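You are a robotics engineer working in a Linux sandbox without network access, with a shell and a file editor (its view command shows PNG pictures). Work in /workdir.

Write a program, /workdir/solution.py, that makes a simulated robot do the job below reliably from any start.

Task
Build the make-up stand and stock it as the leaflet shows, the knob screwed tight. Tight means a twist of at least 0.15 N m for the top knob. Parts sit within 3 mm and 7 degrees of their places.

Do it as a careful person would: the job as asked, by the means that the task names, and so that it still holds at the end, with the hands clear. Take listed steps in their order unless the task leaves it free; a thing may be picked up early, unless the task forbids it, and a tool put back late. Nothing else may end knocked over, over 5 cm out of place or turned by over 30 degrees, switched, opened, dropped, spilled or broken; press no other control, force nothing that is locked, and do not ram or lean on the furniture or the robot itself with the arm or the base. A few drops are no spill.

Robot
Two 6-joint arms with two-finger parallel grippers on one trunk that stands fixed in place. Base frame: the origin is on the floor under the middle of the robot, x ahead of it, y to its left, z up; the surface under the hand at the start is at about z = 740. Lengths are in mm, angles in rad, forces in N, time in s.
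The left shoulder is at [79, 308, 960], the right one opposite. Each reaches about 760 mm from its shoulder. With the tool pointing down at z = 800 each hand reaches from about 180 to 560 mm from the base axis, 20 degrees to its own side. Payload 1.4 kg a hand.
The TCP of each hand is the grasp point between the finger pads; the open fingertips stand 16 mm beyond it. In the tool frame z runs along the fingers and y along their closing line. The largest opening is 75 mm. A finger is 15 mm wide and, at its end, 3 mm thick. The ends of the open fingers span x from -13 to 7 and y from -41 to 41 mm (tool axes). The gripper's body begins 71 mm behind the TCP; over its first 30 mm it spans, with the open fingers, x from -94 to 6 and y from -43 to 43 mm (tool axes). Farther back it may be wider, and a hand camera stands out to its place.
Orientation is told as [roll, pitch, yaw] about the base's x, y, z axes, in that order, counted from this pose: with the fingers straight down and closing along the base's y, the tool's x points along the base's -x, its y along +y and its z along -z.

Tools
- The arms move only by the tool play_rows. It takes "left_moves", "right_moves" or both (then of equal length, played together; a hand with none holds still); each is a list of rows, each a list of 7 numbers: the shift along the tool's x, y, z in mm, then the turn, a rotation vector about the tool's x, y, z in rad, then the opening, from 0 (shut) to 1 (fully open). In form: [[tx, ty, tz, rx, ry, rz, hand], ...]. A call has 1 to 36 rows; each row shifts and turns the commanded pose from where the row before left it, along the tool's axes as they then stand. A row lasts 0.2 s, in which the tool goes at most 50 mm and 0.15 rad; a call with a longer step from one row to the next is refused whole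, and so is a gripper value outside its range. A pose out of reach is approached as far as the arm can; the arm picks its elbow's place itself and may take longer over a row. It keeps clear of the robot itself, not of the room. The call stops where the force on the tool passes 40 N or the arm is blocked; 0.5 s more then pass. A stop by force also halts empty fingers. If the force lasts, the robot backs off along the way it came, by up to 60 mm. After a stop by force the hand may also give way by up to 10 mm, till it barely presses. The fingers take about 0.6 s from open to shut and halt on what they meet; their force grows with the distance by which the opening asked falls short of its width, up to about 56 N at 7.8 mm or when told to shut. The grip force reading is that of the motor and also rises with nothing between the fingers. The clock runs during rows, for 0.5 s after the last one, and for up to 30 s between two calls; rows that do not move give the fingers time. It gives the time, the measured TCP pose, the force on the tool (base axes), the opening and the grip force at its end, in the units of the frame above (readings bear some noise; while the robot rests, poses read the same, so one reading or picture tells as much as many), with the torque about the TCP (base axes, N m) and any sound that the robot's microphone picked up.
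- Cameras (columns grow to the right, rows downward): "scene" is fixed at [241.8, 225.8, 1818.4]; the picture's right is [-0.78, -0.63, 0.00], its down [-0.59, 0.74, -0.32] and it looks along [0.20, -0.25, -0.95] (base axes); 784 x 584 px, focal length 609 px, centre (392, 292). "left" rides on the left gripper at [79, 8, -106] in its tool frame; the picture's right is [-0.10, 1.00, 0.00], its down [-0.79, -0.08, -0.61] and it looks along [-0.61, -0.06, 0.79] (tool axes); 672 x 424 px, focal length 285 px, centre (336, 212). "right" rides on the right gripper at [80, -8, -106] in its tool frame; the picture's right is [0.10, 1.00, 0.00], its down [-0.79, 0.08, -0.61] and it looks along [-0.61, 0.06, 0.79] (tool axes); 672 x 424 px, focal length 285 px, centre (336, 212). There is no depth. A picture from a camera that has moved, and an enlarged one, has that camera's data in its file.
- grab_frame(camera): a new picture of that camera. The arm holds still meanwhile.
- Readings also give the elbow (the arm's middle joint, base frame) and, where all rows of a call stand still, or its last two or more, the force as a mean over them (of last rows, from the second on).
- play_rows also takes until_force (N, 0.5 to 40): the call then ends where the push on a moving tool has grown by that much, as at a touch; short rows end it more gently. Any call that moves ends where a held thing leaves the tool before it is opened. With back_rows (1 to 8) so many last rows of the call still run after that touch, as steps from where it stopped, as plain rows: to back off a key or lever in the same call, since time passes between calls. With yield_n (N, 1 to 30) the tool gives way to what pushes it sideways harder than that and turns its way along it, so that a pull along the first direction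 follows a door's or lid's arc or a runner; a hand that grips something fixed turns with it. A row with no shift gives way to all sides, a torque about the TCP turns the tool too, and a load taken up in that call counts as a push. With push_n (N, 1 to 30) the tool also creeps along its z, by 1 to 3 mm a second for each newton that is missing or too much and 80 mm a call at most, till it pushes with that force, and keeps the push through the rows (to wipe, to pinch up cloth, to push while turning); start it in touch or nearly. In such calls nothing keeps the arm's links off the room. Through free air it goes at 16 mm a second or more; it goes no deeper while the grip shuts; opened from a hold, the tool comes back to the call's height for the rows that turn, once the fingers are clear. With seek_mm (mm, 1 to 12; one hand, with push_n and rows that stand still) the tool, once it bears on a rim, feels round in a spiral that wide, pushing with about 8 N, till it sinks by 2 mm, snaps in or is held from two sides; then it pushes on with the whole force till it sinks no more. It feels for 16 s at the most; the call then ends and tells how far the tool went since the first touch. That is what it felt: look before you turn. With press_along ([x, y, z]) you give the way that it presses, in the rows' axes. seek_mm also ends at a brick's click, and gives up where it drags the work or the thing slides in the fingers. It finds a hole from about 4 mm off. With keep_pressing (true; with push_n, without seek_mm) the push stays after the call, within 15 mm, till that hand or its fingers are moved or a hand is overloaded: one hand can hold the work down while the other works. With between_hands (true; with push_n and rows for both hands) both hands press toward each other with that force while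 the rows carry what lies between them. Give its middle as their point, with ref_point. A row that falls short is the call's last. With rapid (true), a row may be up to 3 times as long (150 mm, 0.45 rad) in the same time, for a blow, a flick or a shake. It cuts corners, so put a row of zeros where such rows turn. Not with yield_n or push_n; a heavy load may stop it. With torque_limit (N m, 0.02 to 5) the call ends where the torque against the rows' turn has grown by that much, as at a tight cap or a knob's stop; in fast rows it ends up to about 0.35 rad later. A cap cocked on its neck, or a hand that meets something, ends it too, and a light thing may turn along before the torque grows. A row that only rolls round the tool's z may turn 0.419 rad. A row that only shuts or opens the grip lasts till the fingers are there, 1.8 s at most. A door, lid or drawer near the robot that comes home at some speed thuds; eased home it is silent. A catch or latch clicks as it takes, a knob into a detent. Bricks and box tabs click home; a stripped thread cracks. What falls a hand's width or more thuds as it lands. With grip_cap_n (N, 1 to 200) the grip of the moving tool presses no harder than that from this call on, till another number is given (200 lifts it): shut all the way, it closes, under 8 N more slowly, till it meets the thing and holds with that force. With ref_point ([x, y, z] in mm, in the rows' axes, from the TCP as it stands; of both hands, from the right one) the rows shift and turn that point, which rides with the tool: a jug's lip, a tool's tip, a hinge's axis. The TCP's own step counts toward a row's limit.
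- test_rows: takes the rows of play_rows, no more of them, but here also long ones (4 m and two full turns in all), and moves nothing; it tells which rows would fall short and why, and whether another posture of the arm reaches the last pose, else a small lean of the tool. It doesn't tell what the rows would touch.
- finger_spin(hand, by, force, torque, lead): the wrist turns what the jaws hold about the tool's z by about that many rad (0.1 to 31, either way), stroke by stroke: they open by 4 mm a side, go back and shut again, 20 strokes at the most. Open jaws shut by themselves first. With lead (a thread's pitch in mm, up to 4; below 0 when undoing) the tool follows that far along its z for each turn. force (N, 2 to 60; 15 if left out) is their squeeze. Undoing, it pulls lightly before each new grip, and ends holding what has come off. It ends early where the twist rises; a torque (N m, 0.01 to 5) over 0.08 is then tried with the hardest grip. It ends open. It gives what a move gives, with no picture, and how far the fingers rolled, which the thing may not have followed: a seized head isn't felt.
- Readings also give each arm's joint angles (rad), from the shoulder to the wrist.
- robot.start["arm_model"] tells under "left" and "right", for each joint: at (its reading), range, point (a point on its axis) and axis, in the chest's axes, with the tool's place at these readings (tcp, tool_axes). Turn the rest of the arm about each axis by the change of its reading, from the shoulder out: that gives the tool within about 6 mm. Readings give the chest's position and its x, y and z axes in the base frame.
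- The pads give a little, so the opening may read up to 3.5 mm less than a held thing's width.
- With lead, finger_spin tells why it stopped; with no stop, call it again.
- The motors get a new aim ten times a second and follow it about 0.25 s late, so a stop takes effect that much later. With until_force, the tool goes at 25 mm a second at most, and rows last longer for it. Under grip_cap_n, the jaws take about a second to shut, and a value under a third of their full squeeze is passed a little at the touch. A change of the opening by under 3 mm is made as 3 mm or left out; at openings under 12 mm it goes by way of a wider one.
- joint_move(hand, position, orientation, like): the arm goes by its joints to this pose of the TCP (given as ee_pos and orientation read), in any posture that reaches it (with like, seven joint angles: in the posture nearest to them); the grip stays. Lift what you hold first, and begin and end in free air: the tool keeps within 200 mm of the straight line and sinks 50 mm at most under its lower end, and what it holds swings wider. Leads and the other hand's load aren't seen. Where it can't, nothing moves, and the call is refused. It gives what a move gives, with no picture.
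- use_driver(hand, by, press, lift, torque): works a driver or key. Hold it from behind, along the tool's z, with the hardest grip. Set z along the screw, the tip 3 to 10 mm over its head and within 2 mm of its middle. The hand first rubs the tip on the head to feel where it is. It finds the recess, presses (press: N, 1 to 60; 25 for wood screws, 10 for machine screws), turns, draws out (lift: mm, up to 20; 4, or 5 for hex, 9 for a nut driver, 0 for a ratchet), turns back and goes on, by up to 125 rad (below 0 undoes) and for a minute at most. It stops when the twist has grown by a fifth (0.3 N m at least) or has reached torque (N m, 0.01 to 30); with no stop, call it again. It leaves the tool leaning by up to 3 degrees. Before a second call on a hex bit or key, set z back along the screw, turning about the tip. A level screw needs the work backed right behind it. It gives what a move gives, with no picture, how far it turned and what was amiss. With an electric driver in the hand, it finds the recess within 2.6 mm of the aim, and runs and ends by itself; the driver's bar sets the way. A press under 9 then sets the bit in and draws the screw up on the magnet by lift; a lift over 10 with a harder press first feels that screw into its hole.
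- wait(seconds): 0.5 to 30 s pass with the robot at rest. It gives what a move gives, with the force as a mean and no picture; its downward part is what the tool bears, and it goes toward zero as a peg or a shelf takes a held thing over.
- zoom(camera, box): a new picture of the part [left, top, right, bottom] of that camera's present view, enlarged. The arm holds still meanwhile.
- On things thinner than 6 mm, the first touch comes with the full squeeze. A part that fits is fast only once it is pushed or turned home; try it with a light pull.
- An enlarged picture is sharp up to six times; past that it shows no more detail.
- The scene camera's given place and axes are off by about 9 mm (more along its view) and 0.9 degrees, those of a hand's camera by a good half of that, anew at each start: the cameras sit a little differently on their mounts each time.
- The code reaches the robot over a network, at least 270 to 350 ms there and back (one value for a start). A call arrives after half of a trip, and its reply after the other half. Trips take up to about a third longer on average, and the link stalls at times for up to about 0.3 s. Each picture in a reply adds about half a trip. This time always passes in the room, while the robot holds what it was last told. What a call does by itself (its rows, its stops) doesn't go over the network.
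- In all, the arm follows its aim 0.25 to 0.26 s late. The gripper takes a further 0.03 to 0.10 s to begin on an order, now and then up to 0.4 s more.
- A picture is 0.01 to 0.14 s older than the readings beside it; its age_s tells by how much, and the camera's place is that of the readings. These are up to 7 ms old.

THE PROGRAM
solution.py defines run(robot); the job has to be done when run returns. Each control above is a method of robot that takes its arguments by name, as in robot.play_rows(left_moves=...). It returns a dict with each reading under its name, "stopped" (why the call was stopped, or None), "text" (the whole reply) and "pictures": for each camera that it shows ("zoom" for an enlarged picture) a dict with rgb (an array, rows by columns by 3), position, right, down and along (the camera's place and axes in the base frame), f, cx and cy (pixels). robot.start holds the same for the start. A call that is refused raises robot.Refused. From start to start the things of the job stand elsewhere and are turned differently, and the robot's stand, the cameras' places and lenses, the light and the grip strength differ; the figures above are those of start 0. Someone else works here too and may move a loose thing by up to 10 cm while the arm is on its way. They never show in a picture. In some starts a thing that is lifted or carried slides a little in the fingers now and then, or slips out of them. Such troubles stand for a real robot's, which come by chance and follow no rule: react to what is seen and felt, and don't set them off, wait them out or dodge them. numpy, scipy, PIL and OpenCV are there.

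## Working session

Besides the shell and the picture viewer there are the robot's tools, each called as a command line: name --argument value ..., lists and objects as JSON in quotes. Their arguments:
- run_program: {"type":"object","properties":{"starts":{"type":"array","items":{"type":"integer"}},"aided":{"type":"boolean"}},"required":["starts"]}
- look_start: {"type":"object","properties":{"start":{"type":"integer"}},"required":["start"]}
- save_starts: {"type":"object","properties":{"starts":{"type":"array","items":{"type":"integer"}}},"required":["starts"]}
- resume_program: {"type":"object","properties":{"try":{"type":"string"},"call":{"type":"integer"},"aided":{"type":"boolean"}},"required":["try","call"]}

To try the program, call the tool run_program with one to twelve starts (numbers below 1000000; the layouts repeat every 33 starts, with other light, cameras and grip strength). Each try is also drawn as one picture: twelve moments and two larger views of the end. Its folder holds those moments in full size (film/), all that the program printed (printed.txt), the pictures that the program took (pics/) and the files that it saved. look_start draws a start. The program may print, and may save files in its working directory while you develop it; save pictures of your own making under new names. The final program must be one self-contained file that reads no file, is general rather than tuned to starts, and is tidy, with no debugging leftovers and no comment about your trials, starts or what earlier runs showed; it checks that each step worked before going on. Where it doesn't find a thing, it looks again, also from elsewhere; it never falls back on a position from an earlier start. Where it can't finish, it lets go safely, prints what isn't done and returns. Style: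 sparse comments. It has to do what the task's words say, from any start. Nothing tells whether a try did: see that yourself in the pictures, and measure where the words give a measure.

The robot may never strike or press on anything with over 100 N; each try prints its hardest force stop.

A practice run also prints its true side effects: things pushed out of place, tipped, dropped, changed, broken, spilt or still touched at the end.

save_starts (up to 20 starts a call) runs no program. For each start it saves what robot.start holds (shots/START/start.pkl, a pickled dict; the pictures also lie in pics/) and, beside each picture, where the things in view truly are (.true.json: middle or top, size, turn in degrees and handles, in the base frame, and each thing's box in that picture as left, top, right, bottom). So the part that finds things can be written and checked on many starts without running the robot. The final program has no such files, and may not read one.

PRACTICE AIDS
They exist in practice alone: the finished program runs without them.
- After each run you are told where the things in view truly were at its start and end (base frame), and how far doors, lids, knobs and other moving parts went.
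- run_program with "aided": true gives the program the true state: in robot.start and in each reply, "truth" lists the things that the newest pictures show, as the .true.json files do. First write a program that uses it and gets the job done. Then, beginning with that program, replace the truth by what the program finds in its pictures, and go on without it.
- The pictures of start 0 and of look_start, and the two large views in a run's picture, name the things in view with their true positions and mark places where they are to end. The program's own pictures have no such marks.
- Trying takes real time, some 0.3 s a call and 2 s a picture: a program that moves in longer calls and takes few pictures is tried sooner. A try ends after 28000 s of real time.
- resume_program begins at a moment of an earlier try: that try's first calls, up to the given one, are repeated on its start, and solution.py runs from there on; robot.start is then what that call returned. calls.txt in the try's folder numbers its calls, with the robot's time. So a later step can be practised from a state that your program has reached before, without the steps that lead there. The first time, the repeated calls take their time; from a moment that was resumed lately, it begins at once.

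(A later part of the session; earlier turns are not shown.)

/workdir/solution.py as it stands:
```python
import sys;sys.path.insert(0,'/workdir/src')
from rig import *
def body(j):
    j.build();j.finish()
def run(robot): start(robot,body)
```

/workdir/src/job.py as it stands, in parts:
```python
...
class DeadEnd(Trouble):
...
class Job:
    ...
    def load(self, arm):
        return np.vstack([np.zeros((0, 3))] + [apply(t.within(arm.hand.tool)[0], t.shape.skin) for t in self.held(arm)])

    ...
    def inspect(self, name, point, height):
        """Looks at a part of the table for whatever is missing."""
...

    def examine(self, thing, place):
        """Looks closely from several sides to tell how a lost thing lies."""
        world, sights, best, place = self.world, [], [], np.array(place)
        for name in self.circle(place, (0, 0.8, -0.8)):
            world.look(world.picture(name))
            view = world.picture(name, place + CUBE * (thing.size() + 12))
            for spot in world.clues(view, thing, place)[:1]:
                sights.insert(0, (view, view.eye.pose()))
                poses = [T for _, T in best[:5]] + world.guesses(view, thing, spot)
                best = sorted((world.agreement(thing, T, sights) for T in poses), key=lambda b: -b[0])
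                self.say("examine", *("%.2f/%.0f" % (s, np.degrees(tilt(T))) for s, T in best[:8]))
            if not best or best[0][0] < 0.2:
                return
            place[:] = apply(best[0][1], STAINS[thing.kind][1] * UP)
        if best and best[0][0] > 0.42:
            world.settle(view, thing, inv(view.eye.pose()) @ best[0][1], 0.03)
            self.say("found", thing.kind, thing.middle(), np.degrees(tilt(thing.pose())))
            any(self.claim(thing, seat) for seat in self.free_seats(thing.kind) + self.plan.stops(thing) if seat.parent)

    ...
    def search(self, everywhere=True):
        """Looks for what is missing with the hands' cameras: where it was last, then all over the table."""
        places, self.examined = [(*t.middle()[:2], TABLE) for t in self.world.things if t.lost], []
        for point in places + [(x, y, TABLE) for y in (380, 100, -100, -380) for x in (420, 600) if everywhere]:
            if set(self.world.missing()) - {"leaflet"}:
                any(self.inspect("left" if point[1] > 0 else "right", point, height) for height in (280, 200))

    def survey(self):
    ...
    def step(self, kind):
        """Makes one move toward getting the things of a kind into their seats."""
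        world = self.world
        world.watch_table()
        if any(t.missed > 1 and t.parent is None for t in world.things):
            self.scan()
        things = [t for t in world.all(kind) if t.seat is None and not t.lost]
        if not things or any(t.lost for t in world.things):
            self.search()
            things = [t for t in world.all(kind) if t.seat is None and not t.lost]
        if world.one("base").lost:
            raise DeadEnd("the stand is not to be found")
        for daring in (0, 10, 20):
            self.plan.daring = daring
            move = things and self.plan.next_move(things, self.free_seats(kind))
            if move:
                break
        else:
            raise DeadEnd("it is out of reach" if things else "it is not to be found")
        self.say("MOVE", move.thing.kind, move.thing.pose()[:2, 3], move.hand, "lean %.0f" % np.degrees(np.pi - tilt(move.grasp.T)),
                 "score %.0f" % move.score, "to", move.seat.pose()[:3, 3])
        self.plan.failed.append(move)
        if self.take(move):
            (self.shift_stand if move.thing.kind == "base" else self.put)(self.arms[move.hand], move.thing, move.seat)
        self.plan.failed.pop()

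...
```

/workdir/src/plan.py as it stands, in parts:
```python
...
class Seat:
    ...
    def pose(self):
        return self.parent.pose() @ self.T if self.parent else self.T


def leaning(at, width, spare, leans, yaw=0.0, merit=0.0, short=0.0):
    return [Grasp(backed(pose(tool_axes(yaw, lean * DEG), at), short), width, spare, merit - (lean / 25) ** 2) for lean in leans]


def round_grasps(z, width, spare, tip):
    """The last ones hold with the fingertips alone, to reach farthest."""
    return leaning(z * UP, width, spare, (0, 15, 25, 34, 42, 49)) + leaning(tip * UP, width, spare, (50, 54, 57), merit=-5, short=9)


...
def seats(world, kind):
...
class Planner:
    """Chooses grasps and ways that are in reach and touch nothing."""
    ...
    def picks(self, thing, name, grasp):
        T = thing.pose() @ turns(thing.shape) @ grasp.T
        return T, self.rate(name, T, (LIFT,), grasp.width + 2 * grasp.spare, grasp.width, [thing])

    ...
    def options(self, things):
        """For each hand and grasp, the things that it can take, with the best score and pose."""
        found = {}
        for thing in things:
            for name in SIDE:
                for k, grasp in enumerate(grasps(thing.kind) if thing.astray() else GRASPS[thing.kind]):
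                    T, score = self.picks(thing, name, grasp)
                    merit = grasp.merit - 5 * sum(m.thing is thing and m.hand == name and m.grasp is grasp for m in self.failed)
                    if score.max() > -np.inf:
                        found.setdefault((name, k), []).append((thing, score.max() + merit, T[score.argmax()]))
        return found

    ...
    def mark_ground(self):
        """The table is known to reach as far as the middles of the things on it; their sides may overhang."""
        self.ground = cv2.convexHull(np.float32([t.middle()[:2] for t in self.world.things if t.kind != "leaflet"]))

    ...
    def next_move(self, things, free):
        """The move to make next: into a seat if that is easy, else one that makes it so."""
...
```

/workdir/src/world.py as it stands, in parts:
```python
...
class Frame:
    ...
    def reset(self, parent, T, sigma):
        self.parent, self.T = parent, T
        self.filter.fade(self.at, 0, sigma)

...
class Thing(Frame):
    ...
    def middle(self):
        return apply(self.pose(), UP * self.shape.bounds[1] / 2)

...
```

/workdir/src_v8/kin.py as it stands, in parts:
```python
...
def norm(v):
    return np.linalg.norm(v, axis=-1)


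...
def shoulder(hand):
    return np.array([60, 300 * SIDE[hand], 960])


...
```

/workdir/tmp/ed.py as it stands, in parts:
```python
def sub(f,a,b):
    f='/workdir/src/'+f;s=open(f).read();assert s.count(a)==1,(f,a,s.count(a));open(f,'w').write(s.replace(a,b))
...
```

```bash
cd /workdir/tmp; (OMP_NUM_THREADS=1 timeout 560 python h1.py 0 1 2 3 4 5 6 7 8 9 > ha.txt 2>&1 & OMP_NUM_THREADS=1 timeout 560 python h1.py 10 11 12 13 14 15 16 17 18 19 > hb.txt 2>&1; wait); cat ha.txt hb.txt | sed -E 's/ +/ /g; s/\. ?/ /g' | cut -c1-300; OMP_NUM_THREADS=1 python - <<'E'
import re
for l in open('ha.txt').readlines()+open('hb.txt').readlines():
    sc=[int(x) for x in re.findall(r':(-?\d+)',l)]
    print(l.split()[0],'min',min(sc),'X' in l or 'P' in l,end='; ')
E
```

```text
0 27s l15:36 | l34:26 l34:26 l50:24 l22:32 | l42:32 r42:33 S[r[-21 26 ]90] l0:30 l42:33 | r25:33 | r25:31 | r34:36 l25:37 r25:37 r15:37 | r34:35 l25:36 r25:37 r15:37
1 21s l15:35 | l28:30 l28:30 l22:32 l22:33 | l0:29 r42:33 l49:33 S[r[-77 -42 ]75] l0:32 | r25:33 | r15:32 | r49:33 l34:36 r15:37 r15:37 | r25:36 r15:37 r25:37 r15:37
2 22s r40:34 | l40:27 l34:31 S[r[-19 138 ]0] l34:28 l34:29 | l49:28 r49:32 l42:33 S[l[-25 0 ]-60] r49:32 | r25:34 | r49:26 | l15:37 r25:37 l25:37 r15:37 | r42:33 r34:35 r15:36 r25:36
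3 20s l25:35 | l28:29 l28:32 S[l[0 0 ]-90] l28:30 R[l33] S[l[0 0 ]-90] l28:32 | r49:30 l49:33 S[r[-78 20 ]90] l0:30 l49:33 | r25:34 | r34:30 | r34:30 r34:36 r15:37 r25:37 | r34:35 l34:36 r25:36 r15:37
4 24s r33:34 | l28:29 S[r[-33 73 ]45] l15:31 R[l25] S[l[0 0 ]90] l22:31 R[l25] S[l[0 0 ]90] l22:31 | l49:30 r42:32 l49:33 S[l[-75 50 ]45] l0:32 | r35:34 | P | r42:31 l15:37 r25:37 r15:37 | r57:26 r34:36 r25:37 r15:37
5 20s l25:35 | l50:26 l34:29 l34:29 l22:32 | l0:31 l42:32 S[l[0 0 ]90] l49:33 S[l[0 0 ]60] l42:32 | r48:26 | l49:28 | l34:36 l25:37 l25:37 l15:37 | l49:33 r42:33 r42:35 l25:36
6 23s l15:36 | l15:31 l22:31 l15:32 l15:32 | l0:32 l0:32 l49:33 S[l[0 0 ]-60] r42:32 | r35:34 | r42:30 | l25:36 l25:36 l25:36 l15:38 | r49:26 r49:31 r25:36 r25:36
7 20s l15:35 | l34:28 l22:30 l22:32 R[l25] l34:28 | l49:26 r49:33 l42:33 S[l[-85 -13 ]-60] l0:32 | r25:35 | r15:32 | r49:33 r34:36 l15:36 r15:38 | r25:36 r15:37 r15:37
8 19s l15:36 | l22:31 l0:32 l15:32 l22:32 | r0:29 l42:31 l0:31 r42:33 | r25:34 | r42:29 | r34:36 l25:36 r25:37 r15:37 | l42:34 r34:35 r25:36 r25:37
9 22s l25:36 | l22:31 l22:32 S[l[-26 52 ]0] l22:30 l22:31 | r49:27 l0:31 r42:31 l42:33 | r35:32 | r34:30 | r42:34 r25:37 l15:37 r25:37 | r42:34 r34:36 l25:36 r25:37
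10 24s l15:36 | l28:30 l22:32 R[l33] l22:31 R[l25] l0:31 | r49:28 l42:31 l49:32 S[l[-58 -64 ]15] l0:32 | r25:34 | r49:28 | l42:35 r15:37 l15:37 l15:37 | r49:28 r42:34 l34:35 r25:37
11 20s l25:35 | l22:31 l22:32 S[r[-40 58 ]0] l22:31 l22:32 | r0:30 l0:32 l49:32 r42:33 | r15:34 | r15:32 | r25:37 r25:37 r15:37 r15:37 | r49:30 r25:36 r25:37 r15:37
Traceback (most recent call last):
 File "/workdir/tmp/h1 py", line 16, in <module>
 free=seats(w,kind);todo=w all(kind);oo=[]
 File "/workdir/src/plan py", line 93, in seats
 return [Seat(world one("base"), pose(None, z * UP), 132 - z)]
 ~~~~~~~~~^^^^^^^^
 File "/workdir/src/world py", line 207, in one
 return self all(kind)[0]
 ~~~~~~~~~~~~~~^^^
IndexError: list index out of range
0 min 24 False; 1 min 29 False; 2 min 26 False; 3 min 29 False; 4 min 26 True; 5 min 26 False; 6 min 26 False; 7 min 26 False; 8 min 29 False; 9 min 27 False; 10 min 28 False; 11 min 30 False; Traceback (most recent call last):
  File "<stdin>", line 4, in <module>
ValueError: min() iterable argument is empty
```

```bash
cd /workdir/tmp; cat > h2.py <<'E'
from i2 import *
import glob,time
runs={}
for d in sorted(glob.glob('/workdir/runs/03[2-7]_*')):
    ck=sorted(int(f.split('/')[-1][:-4]) for f in glob.glob(d+'/ck/*'))
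    if ck and ck[0]<46: runs[int(d.split('start')[1])%33]=f'{d}/ck/{ck[0]}.pkl'
for s in map(int,sys.argv[1:]):
    j,_=pickle.load(open(runs[s],'rb'));w=j.world
    for t in w.things: t.shape=SHAPES[t.kind]
    p=Planner(w);p.mark_ground();t=time.time();o=[]
    for kind in ORDER:
        free=seats(w,kind);todo=w.all(kind);oo=[]
        while todo:
            for p.daring in(0,10,20):
                m=p.next_move(todo,free) if len(oo)<12 else None
                if m: break
            if p.daring: oo.append('!')
            if m and not any(m.seat is f for f in free):
                m.thing.T=m.seat.T
                oo.append(f"S{m.seat.T[0,3]:.0f},{m.seat.T[1,3]:.0f}" if m.thing.kind=='base' else f"R{m.thing.kind[0]}");continue
            if m: th,seat=m.thing,m.seat;oo.append(f"{m.score:.0f}")
            else: th,seat=todo[0],free[0];oo.append('X' if p.options([th]) else 'P')
            th.reset(seat.parent,seat.T,np.zeros(6));th.seat=seat;todo.remove(th);free=[f for f in free if f is not seat]
        o.append(' '.join(oo))
    print(s,' | '.join(o),flush=True)
E
(OMP_NUM_THREADS=1 timeout 560 python h2.py 4 12 13 14 15 > ha.txt 2>&1 & OMP_NUM_THREADS=1 timeout 560 python h2.py 16 17 18 19 5 > hb.txt 2>&1; wait); cat ha.txt hb.txt | cut -c1-200
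```

```text
4 34 | 27 29 S485,5 22 Rp S485,5 31 | 29 33 S485,5 33 S485,5 32 | 34 | Rk 31 | 36 36 37 37 | 26 36 36 37
12 Rv 35 | 29 30 S510,80 31 Rp 29 | 33 33 S510,80 32 S510,80 30 | 33 | 31 | 31 37 37 37 | 29 34 35 35
13 36 | 31 32 33 33 | 30 31 31 32 | 34 | 32 | 34 35 36 37 | 35 37 37 37
14 Rj 36 | 30 31 31 33 | 32 33 S410,30 31 32 | 34 | 31 | 34 37 37 37 | 35 37 37 37
15 35 | 28 31 32 Rp 31 | 29 31 33 S435,105 28 | Rs 33 | 31 | 37 37 37 37 | 34 36 36 37
16 36 | 30 31 32 33 | 31 32 33 S446,109 32 | 34 | 30 | 36 37 37 37 | 34 35 36 37
17 36 | 31 31 S410,5 31 31 | 32 32 33 33 | 35 | 30 | 36 37 37 37 | 35 36 36 37
18 Rv 35 | 30 24 29 Rp S510,80 32 | 33 33 S510,80 32 S510,80 31 | 31 | 29 | 29 37 37 37 | 35 35 35 36
19 35 | 30 30 31 32 | 32 33 S435,55 31 32 | 34 | 30 | 34 36 37 37 | 35 36 37 37
5 35 | 30 32 S535,105 27 Rp 28 | 25 31 32 S535,105 30 | 31 | 27 | 35 36 36 37 | 31 33 35 36
```

```bash
cd /workdir/tmp; cat > w11.py <<'E'
from i2 import *
import glob
res={}
for d in sorted(glob.glob('/workdir/runs/03[2-7]_*')):
    ck=sorted(int(f.split('/')[-1][:-4]) for f in glob.glob(d+'/ck/*'))
    if not ck or ck[0]>45: continue
    j,_=pickle.load(open(f'{d}/ck/{ck[0]}.pkl','rb'))
    for t in j.world.things:
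        if t.kind!='leaflet': res.setdefault(t.kind,{})[int(d.split('start')[1])%33,round(t.pose()[0,3],-2),round(t.pose()[1,3],-2)]=min(norm((t.pose()[:3,3]-shoulder(h))[:2]) for h in SIDE)
w=j.world;p=Planner(w)
for t in w.things: t.shape=SHAPES[t.kind]
for k,v in res.items():
    top=sorted(((round(r),key[0]) for key,r in v.items()),reverse=True)[:6]
    lim=None
    if k in GRASPS:
        t=w.one(k);keep=w.things;w.things=[t];t.parent=None
        for r in range(560,800,4):
            t.T=pose(None,(60+r,300,740+8*(k=='panel')))
            if any(p.picks(t,'left',g)[1].max()>-np.inf for g in GRASPS[k]): lim=r
        w.things=keep
    print(k,top,'limit',lim)
for k,T in pickle.load(open('lay4.pkl','rb')):
    if k=='knob': print(T[:3,3])
E
OMP_NUM_THREADS=1 python w11.py
```

```text
large tier [(553, 18), (550, 15), (533, 12), (516, 2), (508, 9), (507, 19)] limit 672
rack [(530, 10), (517, 15), (510, 18), (510, 3), (509, 5), (493, 0)] limit None
panel [(566, 18), (548, 10), (535, 15), (528, 3), (527, 5), (526, 12)] limit 696
small tier [(644, 5), (632, 15), (628, 5), (609, 18), (545, 1), (534, 4)] limit 680
base [(565, 3), (542, 4), (540, 12), (539, 5), (529, 9), (521, 0)] limit 644
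lipstick [(692, 4), (691, 4), (672, 12), (662, 7), (637, 9), (621, 15)] limit 716
varnish [(677, 12), (663, 18), (663, 1), (652, 14), (648, 7), (630, 9)] limit 716
jar [(671, 12), (652, 5), (648, 5), (640, 5), (640, 3), (633, 19)] limit 716
knob [(712, 4), (665, 10), (663, 5), (662, 5), (641, 2), (622, 6)] limit 716
[ 774.5 -367.7  740. ]
```

```bash
cd /workdir; cat > tmp/e1.py <<'E'
from ed import *
sub('plan.py','''    return leaning(z * UP, width, spare, (0, 15, 25, 34, 42, 49)) + leaning(tip * UP, width, spare, (50, 54, 57), merit=-5, short=9)
''','''    return (leaning(z * UP, width, spare, (0, 15, 25, 34, 42, 49))
            + leaning(tip * UP, width, spare, (50, 54, 57), merit=-5, short=9)
            + leaning(tip * UP, width, spare, (60, 64, 68), merit=-9, short=9))
''')
sub('job.py','''                any(self.inspect("left" if point[1] > 0 else "right", point, height) for height in (280, 200))
''','''                self.visit(point)
''')
sub('job.py','''    def examine(self, thing, place):
''','''    def visit(self, point):
        any(self.inspect("left" if point[1] > 0 else "right", point, height) for height in (280, 200))

    def examine(self, thing, place):
''')
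sub('job.py','''        else:
            raise DeadEnd("it is out of reach" if things''','''        else:
            for thing in things:
                self.visit(thing.middle())
            raise DeadEnd("it is out of reach" if things''')
E
PYTHONPATH=/workdir/tmp python tmp/e1.py; cd tmp; (OMP_NUM_THREADS=1 python w11.py | sed -E 's/\[.*\]//' > ha.txt 2>&1 & OMP_NUM_THREADS=1 timeout 560 python h2.py 4 12 7 10 1 > hb.txt 2>&1; wait); cat ha.txt hb.txt; sed -n '/def step/,/def free_seats/p' ../src/job.py
```

```text
large tier  limit 672
rack  limit None
panel  limit 696
small tier  limit 680
base  limit 644
lipstick  limit 744
varnish  limit 744
jar  limit 724
knob  limit 716

4 34 | 27 29 S485,5 22 Rp S485,5 31 | 29 33 S485,5 33 S485,5 32 | 34 | Rk 31 | 36 36 37 37 | 26 36 36 37
12 Rv 35 | 29 30 S510,80 31 Rp 29 | 32 33 S510,80 32 S510,80 30 | 33 | 31 | 31 37 37 37 | 29 34 35 35
7 35 | 29 29 31 Rp 29 | 32 33 S385,30 32 32 | 35 | 32 | 34 36 37 38 | 33 36 37 37
10 36 | 31 31 Rp 31 Rp 31 | 30 31 33 S460,80 32 | 34 | 28 | 36 37 37 37 | 34 35 36 36
1 35 | 30 30 31 33 | 31 32 S410,30 30 32 | 33 | 32 | 33 36 37 37 | 35 37 37 37
    def step(self, kind):
        """Makes one move toward getting the things of a kind into their seats."""
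        world = self.world
        world.watch_table()
        if any(t.missed > 1 and t.parent is None for t in world.things):
            self.scan()
        things = [t for t in world.all(kind) if t.seat is None and not t.lost]
        if not things or any(t.lost for t in world.things):
            self.search()
            things = [t for t in world.all(kind) if t.seat is None and not t.lost]
        if world.one("base").lost:
            raise DeadEnd("the stand is not to be found")
        for daring in (0, 10, 20):
            self.plan.daring = daring
            move = things and self.plan.next_move(things, self.free_seats(kind))
            if move:
                break
        else:
            for thing in things:
                self.visit(thing.middle())
            raise DeadEnd("it is out of reach" if things else "it is not to be found")
        self.say("MOVE", move.thing.kind, move.thing.pose()[:2, 3], move.hand, "lean %.0f" % np.degrees(np.pi - tilt(move.grasp.T)),
                 "score %.0f" % move.score, "to", move.seat.pose()[:3, 3])
        self.plan.failed.append(move)
        if self.take(move):
            (self.shift_stand if move.thing.kind == "base" else self.put)(self.arms[move.hand], move.thing, move.seat)
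        self.plan.failed.pop()

    def free_seats(self, kind):
```

```bash
cd /workdir && ls && wc -l src/*.py && cat tmp/build.py
```

```text
a.png
pics
runs
shots
solution.py
src
src_v1
src_v2
src_v3
src_v4
src_v5
src_v6
src_v7
src_v8
start0
tmp
   104 src/arm.py
    36 src/dev.py
    13 src/draw.py
   690 src/job.py
   145 src/kin.py
   468 src/plan.py
    81 src/rig.py
   216 src/shapes.py
   435 src/vis.py
   533 src/world.py
    35 src/x1.py
  2756 total
"""Joins src/*.py into one self-contained file."""
import ast,re,sys
SRC='/workdir/src/'
out=sys.argv[1] if len(sys.argv)>1 else '/workdir/solution.py'
HEAD='''"""Builds the make-up stand, screws its knob tight and stocks it."""
from collections import Counter, namedtuple
from contextlib import suppress
from copy import copy
from functools import cached_property, lru_cache
from itertools import islice, permutations

import cv2
import numpy as np
from scipy.spatial.transform import Rotation as Rot
'''
TITLES={'kin':'Poses and the arms\' kinematics','vis':'Fitting shapes to pictures','shapes':'The things and the gripper',
        'world':'Keeping track of everything','plan':'Grasps and ways','arm':'Moving an arm','job':'The job'}
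TAIL='''def run(robot):
    job = Job(robot)
    try:
        job.build()
    except Exception as trouble:
        print("Gave up:", trouble)
        job.free_hands()
    job.finish()
'''
DEBUG=('say','mark','trace')
def strip(text):
    tree=ast.parse(text);lines=text.split('\n');drop=set()
    for n in ast.walk(tree):
        kill=False
        if isinstance(n,(ast.Import,ast.ImportFrom)): kill=True
        if isinstance(n,ast.FunctionDef) and n.name in DEBUG:
            kill=True;drop.add(n.end_lineno)
        if isinstance(n,ast.Expr) and isinstance(n.value,ast.Call) and isinstance(n.value.func,ast.Attribute) and n.value.func.attr in DEBUG: kill=True
        if kill: drop|=set(range(n.lineno-1,n.end_lineno))
    return '\n'.join(l for i,l in enumerate(lines) if i not in drop).strip('\n')
parts=[HEAD.rstrip('\n')]
for m,t in TITLES.items():
    parts.append('# ---- '+t+' ----\n\n'+strip(open(SRC+m+'.py').read()))
parts.append(TAIL)
text='\n\n\n'.join(parts)
tree=ast.parse(text)
open(out,'w').write(text)
names=[n.name for n in ast.walk(tree) if isinstance(n,(ast.FunctionDef,ast.ClassDef))]+[t.id for n in tree.body if isinstance(n,ast.Assign) for t in n.targets if isinstance(t,ast.Name)]
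for n in sorted(set(names)):
    if not n.startswith('__') and n!='run' and len(re.findall(r'\b'+n+r'\b',text))<2: print('unused',n)
top=[n.name for n in tree.body if isinstance(n,(ast.FunctionDef,ast.ClassDef))]+[t.id for n in tree.body if isinstance(n,ast.Assign) for t in n.targets if isinstance(t,ast.Name)]
print('dups',[n for n in set(top) if top.count(n)>1])
L=text.split('\n');print(len(L),'lines; long:',[i+1 for i,l in enumerate(L) if len(l)>135])
```

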